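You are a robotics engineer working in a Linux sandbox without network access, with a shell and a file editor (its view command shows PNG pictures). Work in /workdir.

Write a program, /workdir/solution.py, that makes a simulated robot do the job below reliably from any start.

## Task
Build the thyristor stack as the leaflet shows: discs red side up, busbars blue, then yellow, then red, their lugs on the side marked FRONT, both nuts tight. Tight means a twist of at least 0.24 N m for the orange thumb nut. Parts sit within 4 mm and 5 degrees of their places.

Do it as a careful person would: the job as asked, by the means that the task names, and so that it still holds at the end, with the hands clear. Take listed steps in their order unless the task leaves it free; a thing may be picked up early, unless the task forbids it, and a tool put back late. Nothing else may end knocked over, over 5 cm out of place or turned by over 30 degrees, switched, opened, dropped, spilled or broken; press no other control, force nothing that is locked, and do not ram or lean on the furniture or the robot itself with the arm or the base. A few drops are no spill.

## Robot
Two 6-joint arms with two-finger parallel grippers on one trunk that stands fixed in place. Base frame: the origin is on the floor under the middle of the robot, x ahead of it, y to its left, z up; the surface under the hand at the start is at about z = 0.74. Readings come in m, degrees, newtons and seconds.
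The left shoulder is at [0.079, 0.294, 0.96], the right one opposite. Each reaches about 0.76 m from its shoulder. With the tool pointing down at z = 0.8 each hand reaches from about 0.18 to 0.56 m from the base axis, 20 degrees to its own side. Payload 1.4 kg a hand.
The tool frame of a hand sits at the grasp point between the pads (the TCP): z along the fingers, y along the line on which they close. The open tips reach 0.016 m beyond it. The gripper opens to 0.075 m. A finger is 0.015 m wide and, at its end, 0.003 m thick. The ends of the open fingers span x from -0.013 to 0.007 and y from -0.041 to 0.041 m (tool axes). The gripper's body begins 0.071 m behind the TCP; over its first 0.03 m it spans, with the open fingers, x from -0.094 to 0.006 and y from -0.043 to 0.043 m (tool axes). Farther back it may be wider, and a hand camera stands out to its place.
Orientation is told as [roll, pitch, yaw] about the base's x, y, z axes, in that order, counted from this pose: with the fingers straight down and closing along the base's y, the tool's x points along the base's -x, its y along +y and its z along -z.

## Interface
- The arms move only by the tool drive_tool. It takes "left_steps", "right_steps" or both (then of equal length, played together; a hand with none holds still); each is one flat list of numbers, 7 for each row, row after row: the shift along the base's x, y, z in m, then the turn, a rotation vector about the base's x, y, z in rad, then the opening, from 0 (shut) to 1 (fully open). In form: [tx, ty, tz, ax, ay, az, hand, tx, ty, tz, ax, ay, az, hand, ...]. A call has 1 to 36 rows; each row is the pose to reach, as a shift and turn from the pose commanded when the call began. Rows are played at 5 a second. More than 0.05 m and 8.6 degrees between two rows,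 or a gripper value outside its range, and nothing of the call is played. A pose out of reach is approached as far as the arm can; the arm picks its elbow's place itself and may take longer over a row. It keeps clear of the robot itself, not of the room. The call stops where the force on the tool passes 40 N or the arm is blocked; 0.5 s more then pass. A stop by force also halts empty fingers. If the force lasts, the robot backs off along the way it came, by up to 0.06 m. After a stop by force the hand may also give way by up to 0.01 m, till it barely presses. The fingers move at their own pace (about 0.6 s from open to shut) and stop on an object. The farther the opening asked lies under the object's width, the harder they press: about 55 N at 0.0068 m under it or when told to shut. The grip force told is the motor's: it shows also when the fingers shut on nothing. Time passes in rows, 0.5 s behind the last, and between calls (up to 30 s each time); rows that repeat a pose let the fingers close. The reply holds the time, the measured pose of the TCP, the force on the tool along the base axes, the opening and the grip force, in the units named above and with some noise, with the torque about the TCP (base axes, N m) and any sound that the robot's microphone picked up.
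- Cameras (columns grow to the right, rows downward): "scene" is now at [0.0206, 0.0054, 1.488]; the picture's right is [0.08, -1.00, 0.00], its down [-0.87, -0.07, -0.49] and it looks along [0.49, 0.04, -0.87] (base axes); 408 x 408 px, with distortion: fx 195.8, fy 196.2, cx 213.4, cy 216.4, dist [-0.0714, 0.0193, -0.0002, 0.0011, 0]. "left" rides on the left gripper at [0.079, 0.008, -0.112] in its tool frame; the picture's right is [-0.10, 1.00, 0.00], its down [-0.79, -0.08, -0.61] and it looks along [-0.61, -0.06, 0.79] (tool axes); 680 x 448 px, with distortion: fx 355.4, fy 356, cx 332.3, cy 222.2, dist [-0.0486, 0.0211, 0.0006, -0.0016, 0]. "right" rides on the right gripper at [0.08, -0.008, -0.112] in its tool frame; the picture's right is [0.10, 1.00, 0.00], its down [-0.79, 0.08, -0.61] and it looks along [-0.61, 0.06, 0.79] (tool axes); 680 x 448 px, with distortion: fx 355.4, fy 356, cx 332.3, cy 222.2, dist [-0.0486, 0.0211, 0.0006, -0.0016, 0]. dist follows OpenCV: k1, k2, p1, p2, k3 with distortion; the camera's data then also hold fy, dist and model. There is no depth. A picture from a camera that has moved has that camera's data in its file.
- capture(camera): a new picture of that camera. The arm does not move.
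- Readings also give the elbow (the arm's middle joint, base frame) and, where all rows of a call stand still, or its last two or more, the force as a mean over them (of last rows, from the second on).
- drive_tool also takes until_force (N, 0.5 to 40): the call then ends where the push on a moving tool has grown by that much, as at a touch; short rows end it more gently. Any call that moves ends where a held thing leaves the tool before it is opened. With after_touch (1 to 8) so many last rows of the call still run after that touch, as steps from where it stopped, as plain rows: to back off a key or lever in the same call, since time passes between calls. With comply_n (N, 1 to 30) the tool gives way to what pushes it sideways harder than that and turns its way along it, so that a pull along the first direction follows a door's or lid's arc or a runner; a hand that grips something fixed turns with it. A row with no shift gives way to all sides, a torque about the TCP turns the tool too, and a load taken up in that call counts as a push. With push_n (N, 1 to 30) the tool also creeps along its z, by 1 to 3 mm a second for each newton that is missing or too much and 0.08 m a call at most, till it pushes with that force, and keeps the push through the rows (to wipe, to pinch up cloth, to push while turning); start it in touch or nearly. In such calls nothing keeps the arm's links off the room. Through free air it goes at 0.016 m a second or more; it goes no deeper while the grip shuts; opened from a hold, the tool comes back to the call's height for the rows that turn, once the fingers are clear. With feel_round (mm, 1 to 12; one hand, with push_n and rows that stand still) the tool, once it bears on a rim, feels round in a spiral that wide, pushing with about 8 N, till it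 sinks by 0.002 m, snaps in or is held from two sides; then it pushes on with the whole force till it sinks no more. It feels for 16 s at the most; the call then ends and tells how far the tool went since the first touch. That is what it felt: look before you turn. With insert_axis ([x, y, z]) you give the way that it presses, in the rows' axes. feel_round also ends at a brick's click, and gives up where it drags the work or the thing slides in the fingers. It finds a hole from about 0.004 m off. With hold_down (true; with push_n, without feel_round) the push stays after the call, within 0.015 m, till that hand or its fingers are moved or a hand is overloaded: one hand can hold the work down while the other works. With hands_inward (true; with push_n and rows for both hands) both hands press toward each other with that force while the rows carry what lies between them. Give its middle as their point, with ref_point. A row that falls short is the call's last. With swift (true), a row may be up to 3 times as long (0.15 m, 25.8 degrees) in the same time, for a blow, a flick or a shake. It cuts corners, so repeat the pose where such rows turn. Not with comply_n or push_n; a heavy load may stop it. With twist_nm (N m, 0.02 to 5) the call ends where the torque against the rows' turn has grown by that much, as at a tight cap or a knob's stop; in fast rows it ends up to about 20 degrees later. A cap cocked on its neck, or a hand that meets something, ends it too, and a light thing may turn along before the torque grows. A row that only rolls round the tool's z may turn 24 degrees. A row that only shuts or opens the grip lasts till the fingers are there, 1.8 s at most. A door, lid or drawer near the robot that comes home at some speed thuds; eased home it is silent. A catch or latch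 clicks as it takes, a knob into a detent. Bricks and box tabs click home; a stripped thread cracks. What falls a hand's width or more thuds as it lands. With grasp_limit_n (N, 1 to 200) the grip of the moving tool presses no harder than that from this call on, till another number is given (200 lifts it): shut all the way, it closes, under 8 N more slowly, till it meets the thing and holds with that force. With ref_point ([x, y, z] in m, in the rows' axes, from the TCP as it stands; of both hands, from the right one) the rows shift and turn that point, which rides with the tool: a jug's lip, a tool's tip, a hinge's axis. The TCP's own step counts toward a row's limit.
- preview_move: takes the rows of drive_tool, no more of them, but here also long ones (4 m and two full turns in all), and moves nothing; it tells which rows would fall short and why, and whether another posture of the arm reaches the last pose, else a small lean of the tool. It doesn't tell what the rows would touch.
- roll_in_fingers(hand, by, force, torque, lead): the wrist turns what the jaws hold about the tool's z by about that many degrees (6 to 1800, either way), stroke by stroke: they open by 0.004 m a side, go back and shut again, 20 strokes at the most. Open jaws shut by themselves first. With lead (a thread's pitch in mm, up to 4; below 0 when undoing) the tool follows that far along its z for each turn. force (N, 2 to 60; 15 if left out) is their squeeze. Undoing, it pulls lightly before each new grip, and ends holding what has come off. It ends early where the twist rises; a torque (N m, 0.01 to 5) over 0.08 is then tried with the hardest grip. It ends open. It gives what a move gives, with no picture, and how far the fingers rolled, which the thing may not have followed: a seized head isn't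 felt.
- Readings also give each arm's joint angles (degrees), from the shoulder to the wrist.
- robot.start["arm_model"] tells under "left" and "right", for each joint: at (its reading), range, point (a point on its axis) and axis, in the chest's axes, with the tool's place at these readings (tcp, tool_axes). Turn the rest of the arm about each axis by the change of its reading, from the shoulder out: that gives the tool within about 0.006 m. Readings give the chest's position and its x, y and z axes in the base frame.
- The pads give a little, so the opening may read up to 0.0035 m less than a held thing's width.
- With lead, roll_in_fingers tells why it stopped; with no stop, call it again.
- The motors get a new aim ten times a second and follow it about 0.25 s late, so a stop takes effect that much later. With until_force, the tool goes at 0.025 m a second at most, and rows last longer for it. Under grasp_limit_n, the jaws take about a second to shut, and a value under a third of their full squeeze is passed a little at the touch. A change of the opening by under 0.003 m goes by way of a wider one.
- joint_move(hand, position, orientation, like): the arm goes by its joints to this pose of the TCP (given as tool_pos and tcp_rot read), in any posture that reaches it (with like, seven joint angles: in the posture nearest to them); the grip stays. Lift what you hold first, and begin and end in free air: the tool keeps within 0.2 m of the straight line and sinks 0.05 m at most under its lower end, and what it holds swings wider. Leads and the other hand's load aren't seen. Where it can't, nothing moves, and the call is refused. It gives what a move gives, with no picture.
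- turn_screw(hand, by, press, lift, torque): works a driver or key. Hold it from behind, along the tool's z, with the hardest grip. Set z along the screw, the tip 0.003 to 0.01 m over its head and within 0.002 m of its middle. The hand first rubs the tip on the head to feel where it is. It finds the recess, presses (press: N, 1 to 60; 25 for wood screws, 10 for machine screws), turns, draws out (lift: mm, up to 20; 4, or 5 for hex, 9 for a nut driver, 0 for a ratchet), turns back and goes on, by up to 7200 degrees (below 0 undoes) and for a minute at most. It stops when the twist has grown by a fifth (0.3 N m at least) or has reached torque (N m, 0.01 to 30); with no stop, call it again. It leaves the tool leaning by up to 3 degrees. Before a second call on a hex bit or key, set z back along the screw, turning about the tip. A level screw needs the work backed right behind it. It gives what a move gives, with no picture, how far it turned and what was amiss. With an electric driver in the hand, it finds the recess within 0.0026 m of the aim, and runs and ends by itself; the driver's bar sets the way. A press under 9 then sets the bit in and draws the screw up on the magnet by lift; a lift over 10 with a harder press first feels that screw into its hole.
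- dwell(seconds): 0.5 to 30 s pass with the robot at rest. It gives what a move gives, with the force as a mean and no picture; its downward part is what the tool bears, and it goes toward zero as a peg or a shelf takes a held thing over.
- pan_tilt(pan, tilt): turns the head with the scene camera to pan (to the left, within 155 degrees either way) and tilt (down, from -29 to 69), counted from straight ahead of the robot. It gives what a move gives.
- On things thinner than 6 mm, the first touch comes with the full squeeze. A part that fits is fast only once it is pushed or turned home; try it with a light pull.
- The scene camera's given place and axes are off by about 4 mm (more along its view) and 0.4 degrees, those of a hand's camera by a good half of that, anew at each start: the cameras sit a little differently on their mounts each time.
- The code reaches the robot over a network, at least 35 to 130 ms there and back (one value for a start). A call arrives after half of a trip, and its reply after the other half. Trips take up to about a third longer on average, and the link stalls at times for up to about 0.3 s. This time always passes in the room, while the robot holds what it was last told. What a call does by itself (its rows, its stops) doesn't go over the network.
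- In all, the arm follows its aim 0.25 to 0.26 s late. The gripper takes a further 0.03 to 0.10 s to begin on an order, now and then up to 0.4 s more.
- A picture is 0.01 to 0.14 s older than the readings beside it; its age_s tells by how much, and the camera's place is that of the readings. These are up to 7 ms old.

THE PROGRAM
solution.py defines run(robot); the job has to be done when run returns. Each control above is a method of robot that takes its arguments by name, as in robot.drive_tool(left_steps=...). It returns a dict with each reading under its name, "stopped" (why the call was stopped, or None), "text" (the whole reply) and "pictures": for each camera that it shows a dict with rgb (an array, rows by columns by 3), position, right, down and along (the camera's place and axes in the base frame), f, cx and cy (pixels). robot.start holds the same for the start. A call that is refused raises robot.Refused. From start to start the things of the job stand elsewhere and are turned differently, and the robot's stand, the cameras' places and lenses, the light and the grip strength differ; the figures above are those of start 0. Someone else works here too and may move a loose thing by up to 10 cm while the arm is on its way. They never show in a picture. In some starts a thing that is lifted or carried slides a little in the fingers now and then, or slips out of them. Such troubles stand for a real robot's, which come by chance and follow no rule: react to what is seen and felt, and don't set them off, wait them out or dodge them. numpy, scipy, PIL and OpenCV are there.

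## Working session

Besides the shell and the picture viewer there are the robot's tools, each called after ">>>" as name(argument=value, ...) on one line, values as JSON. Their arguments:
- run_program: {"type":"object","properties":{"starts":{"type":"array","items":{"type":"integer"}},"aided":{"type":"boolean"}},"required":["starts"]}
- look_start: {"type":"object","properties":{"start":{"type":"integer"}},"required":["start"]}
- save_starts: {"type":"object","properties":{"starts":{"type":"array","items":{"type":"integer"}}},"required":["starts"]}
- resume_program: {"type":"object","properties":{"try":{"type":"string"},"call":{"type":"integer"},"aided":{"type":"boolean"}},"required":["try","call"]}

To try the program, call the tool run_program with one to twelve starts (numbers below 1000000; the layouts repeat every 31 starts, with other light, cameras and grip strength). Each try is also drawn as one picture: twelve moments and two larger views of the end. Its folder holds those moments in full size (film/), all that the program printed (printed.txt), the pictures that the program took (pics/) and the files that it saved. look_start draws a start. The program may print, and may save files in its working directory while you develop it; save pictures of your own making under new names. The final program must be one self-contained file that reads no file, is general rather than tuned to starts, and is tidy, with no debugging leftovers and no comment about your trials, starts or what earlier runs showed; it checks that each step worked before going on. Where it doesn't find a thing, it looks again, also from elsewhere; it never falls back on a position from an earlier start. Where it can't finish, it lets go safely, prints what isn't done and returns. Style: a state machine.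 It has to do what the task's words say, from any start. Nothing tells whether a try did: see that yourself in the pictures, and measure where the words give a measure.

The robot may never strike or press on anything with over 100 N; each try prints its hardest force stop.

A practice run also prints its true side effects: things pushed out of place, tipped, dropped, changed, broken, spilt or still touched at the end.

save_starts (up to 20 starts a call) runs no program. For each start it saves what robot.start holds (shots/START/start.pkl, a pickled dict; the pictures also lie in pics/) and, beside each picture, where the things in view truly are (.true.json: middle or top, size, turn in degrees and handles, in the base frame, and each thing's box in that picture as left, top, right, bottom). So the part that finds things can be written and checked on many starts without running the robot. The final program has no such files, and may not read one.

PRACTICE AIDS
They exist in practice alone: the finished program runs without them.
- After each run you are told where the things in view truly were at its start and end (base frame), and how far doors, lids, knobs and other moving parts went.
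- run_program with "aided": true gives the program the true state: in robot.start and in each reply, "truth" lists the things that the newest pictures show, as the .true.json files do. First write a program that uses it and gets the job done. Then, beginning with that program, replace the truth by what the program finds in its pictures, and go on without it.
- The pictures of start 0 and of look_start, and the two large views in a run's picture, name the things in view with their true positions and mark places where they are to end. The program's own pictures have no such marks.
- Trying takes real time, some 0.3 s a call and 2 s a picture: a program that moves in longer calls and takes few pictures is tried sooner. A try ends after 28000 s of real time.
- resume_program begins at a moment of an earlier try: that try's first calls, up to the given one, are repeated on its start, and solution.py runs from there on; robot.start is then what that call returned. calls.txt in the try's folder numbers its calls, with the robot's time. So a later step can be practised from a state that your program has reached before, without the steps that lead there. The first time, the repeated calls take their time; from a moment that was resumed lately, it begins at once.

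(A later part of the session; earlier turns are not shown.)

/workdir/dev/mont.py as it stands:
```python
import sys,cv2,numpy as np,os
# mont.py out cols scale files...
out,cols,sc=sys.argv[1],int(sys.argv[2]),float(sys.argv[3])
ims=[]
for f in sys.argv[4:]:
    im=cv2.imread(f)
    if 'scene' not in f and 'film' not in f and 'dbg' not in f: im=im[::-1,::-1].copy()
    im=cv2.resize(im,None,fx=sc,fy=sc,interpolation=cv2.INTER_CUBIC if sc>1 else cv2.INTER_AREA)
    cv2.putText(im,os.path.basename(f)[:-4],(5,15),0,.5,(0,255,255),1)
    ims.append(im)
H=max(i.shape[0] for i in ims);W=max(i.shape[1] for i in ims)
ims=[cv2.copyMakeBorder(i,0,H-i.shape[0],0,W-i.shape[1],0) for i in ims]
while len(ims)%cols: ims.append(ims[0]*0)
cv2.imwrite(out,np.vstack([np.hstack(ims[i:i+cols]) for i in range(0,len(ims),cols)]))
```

```bash
cd /workdir; cat src/h_planner.py
```

```text
# ---------------------------------------------------------------- planning

CLEAR, TIPS, HOVER = 15 * MM, 6 * MM, 30 * MM
TO_TAKE, TO_LEAVE = 15 * MM, 7 * MM
Hold = namedtuple('Hold', 'cost arm grip place')
Move = namedtuple('Move', 'cost thing arm grip width goal final hold')
Haul = namedtuple('Haul', 'cost thing arm twin tool way hooked')
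TRAIL, NOTCH = 68 * MM, 7 * DEG


def move_between(cost, thing, take, place, final):
    """Take a thing by a hold, and put it at a place: in the stack (final), or on the bench."""
    twin, (grip, width, _) = inv(thing.world()) @ take.place, thing.shape.grips[take.grip]
    return Move(cost, thing, take.arm, twin @ grip, width, place @ inv(twin), final, take)


def raised(T, height):
    """Tool poses, drawn upward within the plane of the fingers."""
    up = EZ - T[..., :3, 1] * T[..., 2:3, 1]
    return shift(*(height * up / norm(up)[..., None]).T) @ T


def trailed(T, way):
    """Where a thing comes to lie when it is pulled a way along the bench by its hole at +x."""
    bearing = np.arctan2(way[..., 1], way[..., 0])
    swing = 2 * np.arctan(np.tan(wrap(yaw_of(T) - bearing) / 2) * np.exp(-norm(way) / TRAIL))
    return shift(*(carry(T, HOLES)[1] + way).T) @ turn(2, bearing + swing) @ shift(-ROD_X)


def swept(move):
    """Points near the bench that the hand and the thing take up in a move."""
    if isinstance(move, Haul):
        start, ways = move.thing.world() @ move.twin, np.linspace(0 * EZ, move.way, 8)
        places = trailed(start, ways) if move.hooked else shift(*ways.T) @ start
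        tools, opening = shift(*ways.T) @ start @ move.tool, 0.0
    else:
        places, opening = np.array([move.thing.world(), move.goal]), opened(move.width, TO_TAKE)
        tools = places @ move.grip
    points = np.vstack([*carry(tools, np.vstack(move.arm.gripper.corners(opening))),
                        *carry(places, move.thing.shape.clumps[:, 0])])
    return points[points[:, 2] < TABLE + 45 * MM]


def cheapest(moves):
    return min(filter(None, moves), key=lambda move: move.cost, default=None)


def crowding(gap):
    """The cost of a clearance."""
    return np.where(gap > 3 * MM, 25 * MM / np.maximum(gap, MM) - 25 * MM / FAR, np.inf)


def strain(q):
    """The cost of a posture that is stretched or twisted."""
    return np.exp(-q[:, 2] / (22 * DEG)) * 2 + abs(q[:, 4:]).sum(1) * 0.3


def opened(width, extra):
    return min(width + extra, FULL_OPENING)


class Planner:
    def __init__(self, room, arms):
        self.room, self.arms, self.random, self.whim = room, arms, np.random.default_rng(1), 0.0

    def gaps(self, arm, T, opening=None):
        """Clearance of an arm and its load at the tool poses T; below zero out of reach."""
        q, ok = arm.hand.joints(T, 2 * DEG, 11 * DEG)
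        out, things = np.full(len(T), -1.0), self.room.others(arm.held)
        if ok.any():
            opening = arm.opening if opening is None else opening
            gaps = [self.room.gap(arm, q[ok], opening, things),
                    apart(balls(arm.hand.frames(q[ok])), arm.partner.balls())]
            if arm.held:
                load = T[ok] @ arm.held.T
                gaps += [self.room.gap_of(arm.held.shape, load, things),
                         self.room.over_bench(carry(load, arm.held.shape.corners)).min(1),
                         self.room.inside(load[:, :3, 3]),
                         (norm(carry(load, arm.held.shape.corners)[:, :, None] - arm.partner.balls())
                          - BALL_RADII).min((1, 2))]
            out[ok] = np.min(gaps, 0)
        return out

    def route(self, arm, goal, opening):
        """Via poses that lead to a goal through free air: a roadmap whose edges are checked as needed."""
        ends = np.array([arm.aimed(), goal])
        end_gaps = self.gaps(arm, ends, opening)

        def free(A, B, clear):
            T = between(A, B, int(2.5 * length(A, B)) + 2)
            need = np.minimum(clear, np.min([gap - 2 * MM + 0.4 * clear * length(end, T)
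                                             for gap, end in zip(np.maximum(end_gaps, -0.05), ends)], 0))
            return (self.gaps(arm, T, opening) >= need).all()

        if free(*ends, CLEAR):
            return [goal]
        for count, scatter, clear, hops in ((120, 0.05, CLEAR, 0), (400, 0.1, CLEAR, 0.1), (400, 0.12, CLEAR / 2, 0.3)):
            t = np.clip(self.random.uniform(-0.4, 1.4, (count, 1)), 0, 1)
            vias = arm.hand.frames(arm.aim + t * (arm.hand.joints(goal)[0] - arm.aim))[:, 6]
            inward = arm.hand.place[:3, 3] + 0.2 * EZ - vias[:, :3, 3]
            vias[:, :3, 3] += (self.random.normal(size=(count, 3)) * scatter * self.random.random((count, 1))
                               + inward * self.random.uniform(0, 0.4, (count, 1))
                               + EZ * self.random.uniform(0, 0.15, (count, 1)))
            nodes = np.concatenate([ends, vias[self.gaps(arm, vias, opening) > clear + 3 * MM][:150]])
            i, j = grid(np.arange(len(nodes)), np.arange(len(nodes)))
            q, rows = arm.hand.joints(nodes)[0], length(nodes[i], nodes[j])
            cost = np.where(abs(q[i] - q[j]).max(1) < 130 * DEG, 1.5 + rows + hops * rows ** 2, np.inf)
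            cost, checked = cost.reshape(len(nodes), -1), set()
            for _ in range(250):
                total, before = dijkstra(cost, indices=1, return_predecessors=True)
                if np.isinf(total[0]):
                    break
                path = [0]
                while path[-1] != 1:
                    path.append(before[path[-1]])
                for a, b in zip(path, path[1:]):
                    if (a, b) not in checked and not free(nodes[a], nodes[b], clear):
                        cost[a, b] = cost[b, a] = np.inf
                        break
                    checked.add((a, b))
                else:
                    return list(nodes[path[1:]])
        raise Trouble(f'the {arm.side} arm finds no free way')

    def way_out(self, arm, T, opening):
        """The pose that is best drawn back to from T. Empty fingers move in their own plane."""
        back = np.cross(T[:3, 1], EZ)
        angles = np.array([0, 25, 50, 70, 85, -25, -50]) * DEG
        back *= -np.sign(back @ (T[:3, 2] - T[:3, 0])) / norm(back)
        steps = np.outer(np.cos(angles), EZ) + np.outer(np.sin(angles), back)
        if arm.held:
            steps = np.vstack([steps, *(np.cos(a) * EZ + np.sin(a) * around(12) for a in (35 * DEG, 75 * DEG))])
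        distances = np.arange(1, 16) * 10 * MM
        poses = shift(*(steps[:, None] * distances[:, None]).reshape(-1, 3).T) @ T
        gaps = self.gaps(arm, poses, opening).reshape(len(steps), -1)
        shut = gaps if arm.held else self.gaps(arm, poses, 0.0).reshape(gaps.shape)
        least = np.minimum.accumulate(gaps, 1)
        score = gaps[:, :5].clip(-FAR).mean(1, keepdims=True) + least + 3 * least.clip(max=0) + np.minimum(gaps, shut)
        return poses[(score + steps[:, 2:] * MM - 0.03 * distances - (distances < 35 * MM)).argmax()]

    def viewpoint(self, arm, points, things, work=None, above=0.0, facing=EZ):
        """A pose from which an arm's camera sees the points, clear of the partner's work poses; or None."""
        count, uniform, target = 900, self.random.uniform, points.mean(0)
        bearing = np.arctan2(*(target - arm.hand.place[:3, 3])[1::-1])
        T = tool_axes(bearing + uniform(-1.1, 1.1, count), uniform(-10, 62, count) * DEG, uniform(-0.3, 0.3, count))
        rays = np.c_[uniform(-0.6, 0.6, count), uniform(-0.45, 0.1, count), np.ones(count)]
        rays *= (uniform(0.2, 0.44, count) / norm(rays))[:, None]
        T[:, :3, 3] = target - carry(T @ arm.eye.T, rays[:, None])[:, 0]
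        if work is not None:
            T[0] = arm.aimed()
        lowest = carry(T, np.vstack(arm.gripper.corners(0.0)))[..., 2].min(1)
        T = T[(T[:, 2, 3] > TABLE + 0.06) & (lowest > TABLE + above)]
        T = T[self.gaps(arm, T, 0.0) >= FAR]
        blockers = [moved_solids(thing.world(), thing.shape.solids) for thing in things] + [Fingers.solids]
        partner = arm.partner
        if work is not None:
            busy = balls(partner.hand.frames(partner.hand.joints(work)[0]))
            T = T[apart(balls(arm.hand.frames(arm.hand.joints(T)[0])), busy) > 2 * FAR]
        for pose in [partner.hand.world()] if work is None else work[:2]:
            blockers.append(moved_solids(pose, partner.gripper.solids(partner.opening, False)))
        if not len(T):
            return None
        blockers, own = np.concatenate(blockers), moved_solids(inv(arm.eye.T), arm.gripper.solids(0.0, True))
        scores = []
        for pose in T[:120]:
            V = inv(pose @ arm.eye.T)
            shown = arm.picture.shows(carry(V, points), np.concatenate([own, moved_solids(V, blockers)]))
            sight = carry(V, target[None])[0]
            score = shown.mean() - 0.8 * norm(sight) - 0.004 * length(arm.aimed(), pose)
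            if work is None:
                score -= 0.4 * (V[:3, :3] @ facing @ sight) / norm(sight)
            else:
                other = target - (work[0] @ partner.eye.T)[:3, 3]
                score -= 0.3 * abs(V[:3, :3] @ other @ sight) / norm(other) / norm(sight)
                score -= 0.5 * max(0.45 + V[:3, 2] @ sight / norm(sight), 0)
            scores.append(score + 0.05 * (length(arm.aimed(), pose) < 0.01))
        return T[np.argmax(scores)]

    def effort(self, arm, T, opening, things, lift):
        """The cost of coming down from a height to each of the tool poses T, among some things."""
        gap, cost = np.full(len(T), FAR), 6 * T[:, 2, 1] ** 2
        gap[~arm.hand.joints(T)[1] | (abs(T[:, 2, 1]) > 0.8)], worst = 0, np.zeros(len(T))
        for height in sorted({0, lift / 3, lift}):
            alive = np.nonzero(gap > 3 * MM)[0]
            if len(alive):
                joints, reached = arm.hand.joints(raised(T[alive], height))
                gap[alive] = np.minimum(gap[alive], self.room.gap(arm, joints, opening, things, TIPS) * reached)
                worst[alive] = np.maximum(worst[alive], strain(joints))
        return cost + crowding(gap) + worst

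    def rate(self, arm, shape, places, grips, things, extra, lift):
        """The least cost of holding a thing at each place by each grip, and the twin of the place that has it."""
        tools = np.array([shape.grips[k][0] for k in grips])
        widths = np.array([shape.grips[k][1] for k in grips])
        T = places[:, None, None] @ shape.twins[None, None] @ tools[None, :, None]
        cost = np.zeros(T.shape[:3])
        for width in np.unique(widths):
            poses = T[:, widths == width]
            cost[:, widths == width] = self.effort(arm, poses.reshape(-1, 4, 4), opened(width, extra), things,
                                                   lift).reshape(poses.shape[:3])
        return cost.min(2), places[:, None] @ shape.twins[cost.argmin(2)]

    def free_spots(self, thing, count):
        """Poses in which a thing could lie on the bench with room round it."""
        room, shape = self.room, thing.shape
        points = self.random.choice(room.patches, 12 * count) + self.random.uniform(-25, 25, (12 * count, 3)) * MM
        spots = shift(*points.T[:2], TABLE) @ turn(2, self.random.uniform(-np.pi, np.pi, len(points)))
        spots = spots[(room.margin(shape, spots) > 15 * MM) & room.within_reach(points, 0.68)]
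        return spots[room.gap_of(shape, spots, room.others(thing)) > 10 * MM][:count]

    def holds(self, thing, place, extra, lift, things, loosely=False):
        """The ways to hold a thing at a place, the best first. Loosely, it may hang a little askew or high."""
        shape, found = thing.shape, []
        for arm in self.arms:
            places, costs = [place], [0]
            if loosely:
                across = np.cross(place[:3, 3] - arm.hand.place[:3, 3], EZ)
                for tilt, high, cost in ((3, 0.8, 1), (6, 1.6, 2.5), (0, 3, 3), (0, 6, 6)):
                    places.append(stepped(place, np.r_[high * MM * EZ, tilt * DEG * across / norm(across)]))
                    costs.append(cost)
            cost, twins = self.rate(arm, shape, np.array(places), range(len(shape.grips)), things, extra, lift)
            cost += np.add.outer(costs, [grip[2] + self.whim * self.random.random() for grip in shape.grips])
            found += [Hold(cost[n, k], arm, k, twins[n, k]) for k, n in enumerate(cost.argmin(0))]
        return sorted([hold for hold in found if hold.cost < np.inf], key=lambda hold: hold.cost)

    def takes(self, thing):
        """The ways to take a thing from the bench, or out of the stack, where it is gripped as if it lay level."""
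        T, others = thing.world(), self.room.others(thing)
        if thing.parent is None:
            return self.holds(thing, T, TO_TAKE, HOVER, others)
        level = shift(*T[:3, 3]) @ turn(2, yaw_of(T))
        return self.holds(thing, level, TO_LEAVE, 10 * MM, others, not thing.shape.symmetry)

    def best_at(self, thing, spots, holds, extra):
        """For each spot, the least cost of going on with one of the holds, that hold, and the spot's twin for it."""
        best = [(np.inf, None, None)] * len(spots)
        for arm in self.arms:
            own = [hold for hold in holds if hold.arm is arm][:6]
            if own and len(spots):
                cost, twins = self.rate(arm, thing.shape, spots, [hold.grip for hold in own],
                                        self.room.others(thing), extra, HOVER)
                cost += [hold.cost for hold in own]
                best = [min(old, (cost[n, k], own[k], twins[n, k]), key=lambda entry: entry[0])
                        for n, (old, k) in enumerate(zip(best, cost.argmin(1)))]
        return best

    def transfer(self, thing, leaves, patience):
        """The next move toward one of the holds at a thing's seat: straight there, or to a spot for a better grip."""
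        shape, takes = thing.shape, self.takes(thing)
        moves = [move_between(take.cost + leave.cost - shape.grips[take.grip][2], thing, take, leave.place, True)
                 for take in takes for leave in leaves if (take.arm, take.grip) == (leave.arm, leave.grip)]
        direct = min([move.cost for move in moves], default=np.inf)
        if takes and leaves and direct > leaves[0].cost + patience + 1:
            spots = self.free_spots(thing, 400 if shape.symmetry else 50)
            onward = np.array([entry[0] for entry in self.best_at(thing, spots, leaves, TO_TAKE)])
            good = np.argsort(onward)[:60 if shape.symmetry else 10]
            for n, (cost, take, place) in zip(good, self.best_at(thing, spots[good], takes, TO_LEAVE)):
                if onward[n] + cost < np.inf:
                    way = norm(place[:3, 3] - thing.world()[:3, 3])
                    moves.append(move_between(onward[n] + patience + 0.3 * cost + 2 * way, thing, take, place, False))
        return cheapest(moves)

    def put_away(self, thing, points):
        """A move that takes a thing away from some points."""
        spots = self.free_spots(thing, 150 if thing.shape.symmetry else 50)
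        spots = spots[norm(spots[:, None, :2, 3] - points[:, :2]).min(1) > thing.shape.radius + 25 * MM]
        moves = [move_between(cost + 10 * norm(place[:3, 3] - thing.world()[:3, 3]), thing, take, place, False)
                 for cost, take, place in self.best_at(thing, spots, self.takes(thing), TO_LEAVE) if take]
        return cheapest(moves)

    def put_back(self, move):
        """A move that sets a held thing down, where one of the hands can take it again."""
        if move.hold is None:
            return move
        thing, spots = move.thing, self.free_spots(move.thing, 300 if move.thing.shape.symmetry else 50)
        twin = thing.shape.grips[move.hold.grip][0] @ inv(move.grip)
        move = move._replace(final=False)
        return cheapest(move._replace(cost=cost + 3 * norm(place[:3, 3] - thing.middle()), goal=place @ twin)
                        for cost, take, place in self.best_at(thing, spots, [move.hold], TO_TAKE) if cost < np.inf)

    def unhandy(self, thing, points):
        """The cost of leaving a thing at some points of the bench: far from the arms, or hemmed in."""
        room = self.room
        skin = np.vstack([carry(other.world(), other.shape.clumps[:, 0]) for other in room.others(thing)])
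        space = np.min([cKDTree(skin[:, :2]).query(points[:, :2])[0], room.from_walls(points) - 50 * MM,
                        room.inside(points)], 0) - thing.shape.radius
        reach = norm(points[:, None, :2] - room.shoulders[:, :2]).min(1)
        return np.maximum(40 * MM - space, 0) / (10 * MM) + np.maximum(reach - 0.45, 0) / (20 * MM)

    def right(self, thing):
        """A move that takes a thing any way it can be taken, and lays it down as upright as the hand can turn it."""
        room, shape, others, count = self.room, thing.shape, self.room.others(thing), 40000
        skin, uniform, moves = shape.clumps.reshape(-1, 3), self.random.uniform, []
        patches = room.patches[room.within_reach(room.patches, 0.62)]
        patches = patches[room.inside(patches) > shape.radius + 20 * MM]
        unhandy = self.unhandy(thing, patches)
        for arm in self.arms:
            for grips, width, costs in shape.pinches:
                opening = opened(width, TO_TAKE)
                clear = arm.gripper.distance(carry(inv(grips), skin), opening, 0).min(1) > 4 * MM
                grips = shape.twins[:, None] @ grips[clear]
                costs = costs[clear] + self.effort(arm, (thing.world() @ grips).reshape(-1, 4, 4), opening, others,
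                                                   HOVER).reshape(grips.shape[:2])
                usable = np.nonzero(costs.min(0, initial=np.inf) < np.inf)[0]
                if not len(usable):
                    continue
                k, n = self.random.choice(usable, count), self.random.choice(len(patches), count)
                grip, fall = grips[costs.argmin(0)[k], k], uniform(0, 1, count) ** 3 * 30 * MM
                T = (turn(2, uniform(-np.pi, np.pi, count)) @ turn(0, uniform(-0.9, 0.9, count) ** 3)
                     @ tool_axes(0, uniform(-75, 95, count) * DEG) @ inv(grip))
                corners = carry(T, shape.corners)
                T[:, :3, 3] = patches[n] - corners.mean(1) * [1, 1, 0] + np.outer(fall - corners[..., 2].min(1), EZ)
                tilt = np.arccos(np.clip(T[:, 2, 2], -1, 1))
                again = 20 + np.where(tilt < 98 * DEG, tilt / (40 * DEG), 10 * np.sin(tilt) + 10)
                cost = (costs.min(0)[k] + fall / (8 * MM) + unhandy[n]
                        + np.where(tilt < shape.safe_tilt, tilt / (12 * DEG), again))
                best = np.argsort(np.where(arm.hand.joints(T @ grip)[1], cost, np.inf))
                best = np.r_[best[:2500], best[2500::30]]
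                best = best[room.gap_of(shape, T[best], others) > 8 * MM]
                if len(best):
                    cost = cost[best] + self.effort(arm, T[best] @ grip[best], opening, others, HOVER)
                    at = best[cost.argmin()]
                    moves.append(Move(cost.min() + self.whim * self.random.random(), thing, arm, grip[at], width, T[at],
                                      False, None))
        return cheapest(move for move in moves if move.cost < np.inf)

    def stroke(self, arm, nut, place, grip):
        """The longest clockwise run of turns of a nut at a place that a grip can follow, and its cost."""
        away = np.arctan2(*(arm.hand.place[:3, 3] - place[:3, 3])[1::-1])
        turns = turn(2, away + np.pi - yaw_of(place @ grip) - np.arange(0, 2 * np.pi, NOTCH))
        q, ok = arm.hand.joints(place @ turns @ grip, 6 * DEG, 22 * DEG)
        if ok.any():
            ok[ok] = self.room.gap(arm, q[ok], 42 * MM, self.room.others(nut), TIPS) > 7 * MM
        runs = ndimage.label(ok)[0]
        run = np.nonzero(ok & (runs == np.bincount(runs, ok).argmax()))[0]
        if len(run) < 6:
            return turns[:1], np.inf
        run = run[max(len(run) - 15, 0) // 2:][:15]
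        return turns[run], 60 / len(run) + 2 * strain(q[run]).mean()

    def wrenches(self, nut, place):
        """The ways to hold a nut on its rod for turning, the best first."""
        found = []
        for arm in self.arms:
            for k, (grip, _, cost) in enumerate(nut.shape.grips):
                turns, effort = self.stroke(arm, nut, place, grip)
                found.append(Hold(cost + effort + self.whim * self.random.random(), arm, k, place @ turns[0]))
        return sorted([hold for hold in found if hold.cost < np.inf], key=lambda hold: hold.cost)

    def fingertips(self, arm, points, leans):
        """Random poses with the lowest corner of the shut fingertips at some points, and which of them are reached."""
        count, uniform = len(points), self.random.uniform
        bearing = np.arctan2(*(points.mean(0) - arm.hand.place[:3, 3])[1::-1])
        roll = uniform(-1, 1, count) * uniform(0, 1.7, count)
        T = tool_axes(bearing + uniform(-0.6, 0.6, count), uniform(*leans, count) * DEG, roll)
        corners = carry(T, TIP)
        T[:, :3, 3] = points - corners[np.arange(count), corners[..., 2].argmin(1)]
        return T, roll, np.nonzero(arm.hand.joints(T)[1] & arm.hand.joints(shift(z=HOVER) @ T)[1])[0]

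    def hooks(self, arm, thing, hole):
        """Poses in which the corner of the shut fingertips dips into a hole, with their costs, the best first."""
        T, roll, ok = self.fingertips(arm, np.tile(hole - 3 * MM * EZ, (2500, 1)), (25, 72))
        if not len(ok):
            return []
        T, q = T[ok[:400]], arm.hand.joints(T[ok[:400]])[0]
        cost = crowding(self.room.gap(arm, q, 0.0, self.room.others(thing), TIPS)) + strain(q) + 2 * roll[ok[:400]] ** 2
        return [(cost[n], T[n]) for n in np.argsort(cost)[:3] if cost[n] < np.inf]

    def haul(self, thing):
        """The best way to pull a thing that no grip reaches to where one does."""
        room, shape, found = self.room, thing.shape, []
        others, bearings = room.others(thing), around(18)
        ways = bearings[:, None] * np.arange(1, 15)[:, None] * 10 * MM
        for twin in shape.twins if shape.symmetry and thing.parent is None and thing.T[2, 2] > 0.9 else []:
            T = thing.world() @ twin
            hooks = [(cost, arm, tool) for arm in self.arms
                     for cost, tool in self.hooks(arm, thing, carry(T, HOLES)[1] + shape.height * EZ)]
            if not hooks:
                continue
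            spots = trailed(T, ways.reshape(-1, 3))
            gaps = room.gap_of(shape, spots, others).reshape(ways.shape[:2])
            free = room.margin(shape, spots).reshape(gaps.shape) > min(room.margin(shape, T) - 3 * MM, 15 * MM)
            free &= gaps > min(room.gap_of(shape, T[None], others)[0] - 2 * MM, 5 * MM)
            onward = np.full(gaps.shape, np.inf)
            ends = np.logical_and.accumulate(free, 1) & (np.arange(gaps.shape[1]) % 2 == 1)
            grips = np.argsort([cost for _, _, cost in shape.grips])
            if ends.any():
                places = spots[ends.ravel()]
                onward[ends] = 25 * np.min([norm(places[:, :2, 3] - arm.hand.place[:2, 3]) for arm in self.arms], 0)
                onward[ends] += np.min([np.minimum(self.rate(arm, shape, places, grips[::2], others, TO_TAKE, 0)[0], 8)
                                        for arm in self.arms], (0, 2))
            for cost, arm, tool in hooks:
                q, ok = arm.hand.joints(shift(*ways[free].T) @ tool)
                gap = np.zeros(free.shape)
                gap[free] = ok * room.gap(arm, q, 0.0, others, TIPS)
                gap = np.minimum.accumulate(np.minimum(gap, gaps + 5 * MM), 1)
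                total = cost + onward + 8 * norm(ways) + crowding(gap)
                best = np.unravel_index(total.argmin(), total.shape)
                if total[best] < np.inf:
                    found.append(Haul(total[best], thing, arm, twin, inv(T) @ tool, ways[best], True))
        return cheapest(found)

    def shove(self, thing):
        """The best push with the shut fingertips that brings a thing out into the open, or topples it upright."""
        room, shape, T, count, found = self.room, thing.shape, thing.world(), 30000, []
        others, bearings, heights = room.others(thing), around(24), carry(T, shape.corners)[:, 2]
        ways = bearings[:, None] * np.arange(1, 11)[:, None] * 10 * MM
        spots = shift(*ways.reshape(-1, 3).T) @ T
        free = ((room.margin(shape, spots) > min(room.margin(shape, T) - 3 * MM, 30 * MM))
                & (room.gap_of(shape, spots, others) > min(room.gap_of(shape, T[None], others)[0] - 3 * MM, 5 * MM)))
        onward = self.unhandy(thing, thing.middle() + ways.reshape(-1, 3)).reshape(ways.shape[:2])
        onward += 8 * (bearings @ T[:3, 2:3]) * (abs(T[2, 2]) < 0.5)
        onward[~np.logical_and.accumulate(free.reshape(onward.shape), 1) | (norm(ways) < 25 * MM)] = np.inf
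        k, n = (self.random.choice(size, count) for size in onward.shape)
        k, n = k[onward[k, n] < np.inf], n[onward[k, n] < np.inf]
        for arm in self.arms if len(k) and thing.parent is None else []:
            points = thing.middle() - bearings[k] * self.random.uniform(0, shape.radius + 35 * MM, (len(k), 1))
            points[:, 2] = self.random.uniform(heights.min() + 4 * MM, heights.max() - 3 * MM, len(k))
            tools, _, ok = self.fingertips(arm, points, (0, 72))
            ends = shift(*(ways[k, n] + 8 * MM * bearings[k]).T) @ tools
            ok = ok[arm.hand.joints(ends[ok])[1]][:4000]
            touch = shift(*(15 * MM * bearings[k[ok]] + 2 * MM * EZ).T) @ tools[ok]
            ok = ok[nearest(lambda points: arm.gripper.distance(points, 0.0, 0), touch, [thing]) < 0]
            cost = onward[k[ok], n[ok]] + self.whim * self.random.random(len(ok))
            for poses, things in ((tools, others + [thing]), (shift(z=HOVER / 2) @ tools, others + [thing]),
                                  (shift(*ways[k, n].T / 2) @ tools, others), (ends, others)):
                if len(ok):
                    q = arm.hand.joints(poses[ok])[0]
                    cost = cost + (crowding(room.gap(arm, q, 0.0, things, TIPS / 3)) + strain(q)) / 3
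                    ok, cost = ok[cost < np.inf], cost[cost < np.inf]
            if len(ok):
                best = ok[cost.argmin()]
                way = ends[best, :3, 3] - tools[best, :3, 3]
                found.append(Haul(cost.min(), thing, arm, np.eye(4), inv(T) @ tools[best], way, False))
        return cheapest(found)
```

```bash
cd /workdir; ls runs/024_start26/pics/*.png | xargs -n1 basename | tr '\n' ' '; echo; rm -f m.png; python3 dev/mont.py m.png 4 0.55 $(ls runs/024_start26/pics/*.png | grep -v scene | sed -n 3,26p)
```

```text
000_left.png 000_right.png 000_scene.png 004_scene.png 006_left.png 009_left.png 013_right.png 016_right.png 020_left.png 024_left.png 029_right.png 031_right.png 033_right.png 039_right.png 047_left.png 048_right.png 049_right.png 053_left.png 054_right.png 056_right.png 058_right.png 061_right.png 068_right.png 069_right.png 081_right.png 085_left.png 088_left.png 093_left.png 101_left.png 105_right.png 111_right.png 115_right.png 121_left.png 122_right.png 123_right.png 126_left.png 127_right.png 134_left.png 135_right.png 140_left.png 148_left.png 157_left.png 160_left.png 169_left.png 172_right.png 175_right.png 176_left.png 178_right.png 179_left.png 190_right.png 191_left.png 197_right.png 200_right.png 207_right.png 211_left.png 212_right.png 214_left.png 215_right.png 225_left.png 226_right.png 229_left.png 236_left.png 240_right.png 242_right.png 243_left.png 246_right.png 247_left.png 257_right.png 258_left.png 261_left.png 263_left.png 271_left.png 274_right.png 276_right.png 278_right.png 279_left.png 281_right.png 282_left.png 295_right.png 296_left.png 299_left.png 308_left.png 315_left.png 320_right.png 322_right.png 327_right.png 330_left.png 331_right.png 333_left.png 334_right.png 352_left.png 353_right.png 356_right.png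 358_right.png 360_right.png 367_right.png 371_left.png 372_right.png 374_left.png 376_left.png 378_left.png 380_right.png 391_left.png 392_right.png 397_left.png 399_left.png 405_left.png 409_right.png 410_left.png 413_right.png 414_left.png 422_right.png 423_left.png 425_left.png 427_left.png 436_left.png 440_right.png 446_right.png 449_left.png 450_right.png 453_left.png 454_right.png 465_left.png 466_right.png 
```

View /workdir/m.png

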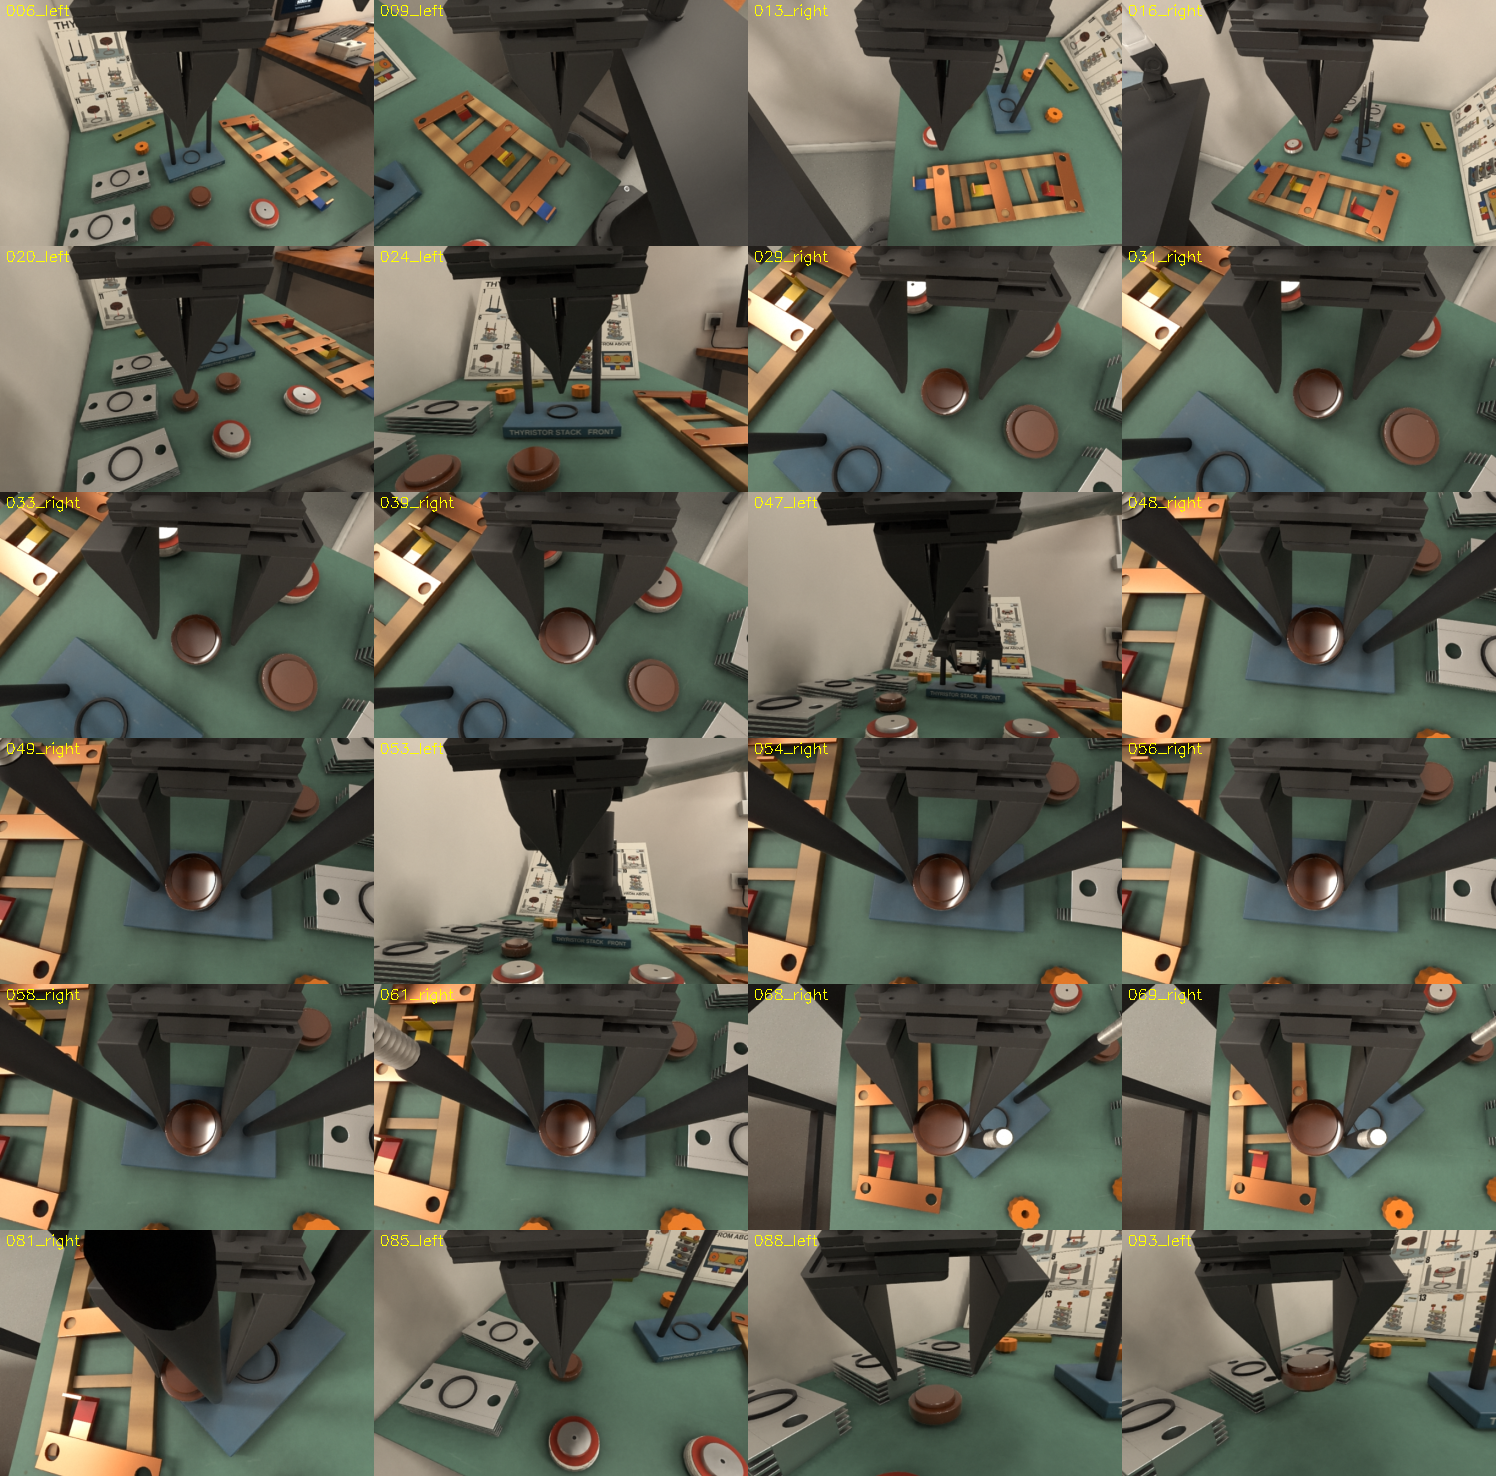

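```bash
cd /workdir; cat src/c_belief.py; sed -n 1,75p src/f_arm.py; sed -n 135,200p src/f_arm.py
```

```text
# ---------------------------------------------------------------- what the robot believes

def variance(sigma):
    """From standard deviations, or from a matrix with one independent error in each column."""
    return np.diag(sigma ** 2) if sigma.ndim == 1 else sigma @ sigma.T


class Belief:
    """One Kalman filter over the errors of the arms, the cameras and all things."""

    def __init__(self):
        self.frames, self.cov = [], np.zeros((0, 0))

    def add(self, frame, sigma):
        frame.slot = slice(len(self.cov), len(self.cov) + len(sigma))
        self.frames.append(frame)
        self.cov = np.pad(self.cov, (0, len(sigma)))
        self.loosen(frame, sigma)

    def loosen(self, frame, sigma):
        self.cov[frame.slot, frame.slot] += variance(sigma)

    def put(self, frame, T, sigma, parent=None):
        """Forget where a frame was: it is now at T in its parent."""
        frame.T, frame.parent = nudge(step_between(np.eye(4), T)), parent
        self.cov[frame.slot] = self.cov[:, frame.slot] = 0
        self.loosen(frame, sigma)

    def saved(self):
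        return self.cov.copy(), [dict(vars(frame)) for frame in self.frames]

    def restore(self, saved):
        self.cov = saved[0].copy()
        for frame, values in zip(self.frames, saved[1]):
            vars(frame).update(values)

    def link(self, frame, other=None):
        """How the errors move a frame against another, in the frame's own axes."""
        J = frame.jacobian(len(self.cov))
        if other is not None:
            J = J - other.jacobian(len(self.cov))
        return adjoint(inv(frame.world())) @ J

    def doubt(self, frame, other=None):
        H = self.link(frame, other)
        return H @ self.cov @ H.T

    def learn(self, frame, other, weight, pull, floor):
        """Take in a sighting, given as the normal equations of the frame's relative pose."""
        soften = np.linalg.inv(np.eye(6) + weight @ variance(floor))
        weight, pull = soften @ weight, soften @ pull
        H = self.link(frame, other)
        cross = self.cov @ H.T
        gain = cross @ np.linalg.inv(np.eye(6) + weight @ H @ cross)
        self.cov -= gain @ weight @ cross.T
        self.cov = (self.cov + self.cov.T) / 2
        change = gain @ pull
        for each in self.frames:
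            each.correct(change[each.slot])


class Frame:
    """An uncertain pose in a parent frame, or in the room."""

    def __init__(self, belief, T, sigma, parent=None):
        self.T, self.parent = T, parent
        belief.add(self, sigma)

    def world(self):
        return self.T if self.parent is None else self.parent.world() @ self.T

    def jacobian(self, size):
        J = np.zeros((6, size)) if self.parent is None else self.parent.jacobian(size)
        J[:, self.slot] = adjoint(self.world())
        return J

    def correct(self, change):
        self.T = self.T @ nudge(change)


SHOULDER_OUT, UPPER_ARM, FOREARM, WRIST_LINK = 0.02, 0.264, 0.2522, 0.074
FOREARM_RISE = 13.76 * DEG
WRIST_TO_TCP = shift(0.1663, 0, -0.0441) @ turn(1, np.pi / 2)
JOINT_AXES = [2, 1, 1, 1, 2, 0]
JOINT_LOW = np.array([-140, -88, 0, -88, -88, -118]) * DEG
JOINT_HIGH = np.array([140, 118, 161, 88, 88, 118]) * DEG


def chain(q):
    """Frames of the six joints and the tool for yaw, shoulder, bend, pitch, side and roll."""
    links = [shift(), shift(SHOULDER_OUT), shift(z=UPPER_ARM) @ turn(1, -np.pi / 2),
             shift(FOREARM) @ turn(1, FOREARM_RISE), shift(WRIST_LINK), shift()]
    frames = [np.eye(4)]
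    for k, link in enumerate(links):
        frames.append(frames[-1] @ link @ turn(JOINT_AXES[k], q[..., k]))
    return np.stack(frames[1:] + [frames[-1] @ WRIST_TO_TCP], -3)


def unchain(T):
    """Joint angles for a tool pose, elbow up. Out of reach, the bend is zero."""
    W = T @ inv(WRIST_TO_TCP)
    yaw = np.arctan2(W[..., 1, 3], W[..., 0, 3])
    M = turn(2, -yaw) @ W
    pitch = wrap(np.arctan2(-M[..., 2, 0], M[..., 0, 0]) - np.pi / 2) + np.pi / 2
    out = M[..., 0, 3] - SHOULDER_OUT - WRIST_LINK * np.cos(pitch)
    up = M[..., 2, 3] + WRIST_LINK * np.sin(pitch)
    cosine = (out ** 2 + up ** 2 - UPPER_ARM ** 2 - FOREARM ** 2) / (2 * UPPER_ARM * FOREARM)
    bend = np.arccos(np.clip(cosine, -1, 1))
    rise = np.arctan2(up, out) + np.arctan2(FOREARM * np.sin(bend), UPPER_ARM + FOREARM * np.cos(bend))
    return np.stack([yaw, np.pi / 2 - rise, bend, pitch + rise - bend - FOREARM_RISE,
                     np.arcsin(np.clip(M[..., 1, 0], -1, 1)), np.arctan2(-M[..., 1, 2], M[..., 1, 1])], -1)


def joint_lines(frames):
    axes = np.stack([frames[..., k, :3, axis] for k, axis in enumerate(JOINT_AXES)], -2)
    return frames[..., :6, :3, 3], axes


def weight_torque(frames, point, first=6):
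    """Torque of one newton of weight at a point on each joint before it."""
    places, axes = joint_lines(frames)
    return -np.cross(axes, point[..., None, :] - places)[..., 2] * (np.arange(6) < first)


class Hand:
    """Where a tool truly is: the joints have offsets, give under load and have some play."""

    OFFSET = np.array([1.5, 2, 2, 3, 3, 3]) * DEG
    GIVE = np.array([0, 0.06, 0.1, 0.5, 0.5, 0.5]) * DEG
    PLAY = np.array([0.06, 0.05, 0.06, 0.12, 0.12, 0.15]) * DEG

    def __init__(self, belief, place):
        self.belief, self.place = belief, place
        self.base = Frame(belief, place, spread(2, 2, 0.3, 0.3))
        self.error, self.q, self.load = np.zeros(18), np.zeros(6), 0.0
        belief.add(self, np.r_[self.OFFSET, self.GIVE, self.PLAY])

    def torque(self, q):
        F = chain(q)
        return (weight_torque(F, F[..., 2, :3, 3], 2) * 13 + weight_torque(F, F[..., 3, :3, 3], 3) * 10
                + weight_torque(F, carry(F[..., 6, :, :], np.array([[-0.044, 0, -0.11]]))[..., 0, :]) * 9
                + weight_torque(F, F[..., 6, :3, 3]) * self.load)

    def offset(self, q):
        return self.error[:6] + self.error[6:12] * self.torque(q) + self.error[12:]

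    def frames(self, q):
        return self.base.T @ chain(q + self.offset(q))

    def world(self):
        return self.frames(self.q)[6]

    def joints(self, T, margin=3 * DEG, bend=14 * DEG):
        """Joint readings that bring the tool to T, and whether the arm can take them."""
        true = unchain(inv(self.base.T) @ T)
        q = true - self.offset(true - self.offset(true))
        ok = ((q > JOINT_LOW + margin) & (q < JOINT_HIGH - margin)).all(-1)
        return q, ok & (np.minimum(q[..., 2], true[..., 2]) > bend)

    def read(self, T):
        q = unchain(inv(self.place) @ T)
        keep = np.exp(-abs(q - self.q) / (3 * DEG) - 0.02)
        self.q = q
        self.error[12:] *= keep
        cov, play = self.belief.cov, slice(self.slot.stop - 6, self.slot.stop)
        cov[play] *= keep[:, None]
        cov[:, play] *= keep
        cov[play, play] += np.diag((1 - keep ** 2) * self.PLAY ** 2)

    def jacobian(self, size):
        J = self.base.jacobian(size)
        places, axes = joint_lines(self.frames(self.q))
        screws = np.vstack([np.cross(places, axes).T, axes.T])
        J[:, self.slot] = np.hstack([screws, screws * self.torque(self.q), screws])
        return J

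    def correct(self, change):
        self.error = self.error + change


# ---------------------------------------------------------------- driving an arm

ROW_SHIFT, ROW_TURN, MOST_ROWS = 35 * MM, 6.5 * DEG, 36


def length(A, B):
    """The rows that it takes from A to B at full pace."""
    step = step_between(A, B)
    return np.maximum(norm(step[..., :3]) / ROW_SHIFT, norm(step[..., 3:]) / ROW_TURN)


def eased(A, B, pace):
    count = int(length(A, B) / pace) + 1
    return stepped(A, np.r_[np.arange(count) + 0.5, count][:, None] / count * step_between(A, B))


class Arm:
    """Commands are the wanted joint readings, plus a learnt trim, plus what friction and the load take away."""

    STIFFNESS = np.array([80, 80, 80, 10, 10, 10])
    FRICTION = np.array([0.1, 0.33, 0.3, 0.22, 0.18, 0.16]) * DEG

    def __init__(self, robot, belief, side):
        self.robot, self.side, self.sign = robot, side, 1 if side == 'left' else -1
        self.gripper = Gripper(self.sign)
        self.hand = Hand(belief, shift(*np.add(robot.start['chest position'], [0.06, 0.3 * self.sign, 0])))
        self.take(robot.start)
        self.mounts = [inv(self.reading) @ camera_pose(robot.start['pictures'][side])]
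        self.eye = Frame(belief, self.mounts[0], spread(1.5, 3.5, 0.2, 0.2), self.hand)
        self.command, self.aim, self.trim, self.lead = self.reading, self.hand.q, np.zeros(6), np.zeros(6)
        self.asked, self.force, self.load_point = self.opening, np.zeros(3), np.zeros((1, 3))
        self.held = self.partner = self.home = None
        self.picture, self.gripped = Picture(robot.start['pictures'][side]), 0.0

    def take(self, reply):
        self.reading = shift(*reply[self.side + '_tool_pos'])
        self.reading[:3, :3] = Rotation.from_euler('xyz', reply[self.side + '_tcp_rot'], degrees=True).as_matrix()
        self.reading = self.reading @ DOWN
        self.opening = reply[self.side + '_opening']
        self.hand.read(self.reading)

    def take_picture(self):
        """Take a picture; take it anew while the arm still swings."""
        for _ in range(3):
            before, data = self.hand.q, self.robot.capture(camera=self.side)['pictures'][self.side]
            self.mounts.append(inv(self.reading) @ camera_pose(data))
            mount = stepped(self.mounts[0], np.median(step_between(self.mounts[0], np.array(self.mounts)), 0))
            self.hand.read(camera_pose(data) @ inv(mount))
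            if abs(self.hand.q - before).max() < 0.35 * DEG:
                break
            self.take(self.robot.dwell(seconds=0.5))
        self.picture = Picture(data)
        return self.picture

    def dropped(self):
        return self.held and self.opening < self.gripped - min(8 * MM, 0.7 * self.gripped + 0.3 * MM)

    def aimed(self):
        return self.hand.frames(self.aim)[6]

    def balls(self):
        return balls(self.hand.frames(self.hand.q))[None]

    def give(self, q, force):
        """How far each joint must be driven past its place to exert a force at the load point."""
        frames = chain(q)
        places, axes = joint_lines(frames)
        levers = np.cross(axes, carry(frames[..., 6, :, :], self.load_point) - places)
        return (levers * force[..., None, :]).sum(-1) / self.STIFFNESS

    def lead_on(self, change):
        self.lead = np.clip(self.lead + 1.5 * change, -self.FRICTION, self.FRICTION)
        return self.lead

    def play(self, joints, opening=None, force=None, **options):
        return norm(carry(self.hand.world(), points) - carry(T, points)).max()

    def fingers(self, opening, **options):
        self.play(self.aim[None], opening, **options)

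    def exert(self, force):
        self.play(np.tile(self.aim, (int(norm(force - self.force) / 0.8) + 3, 1)), force=force)
```

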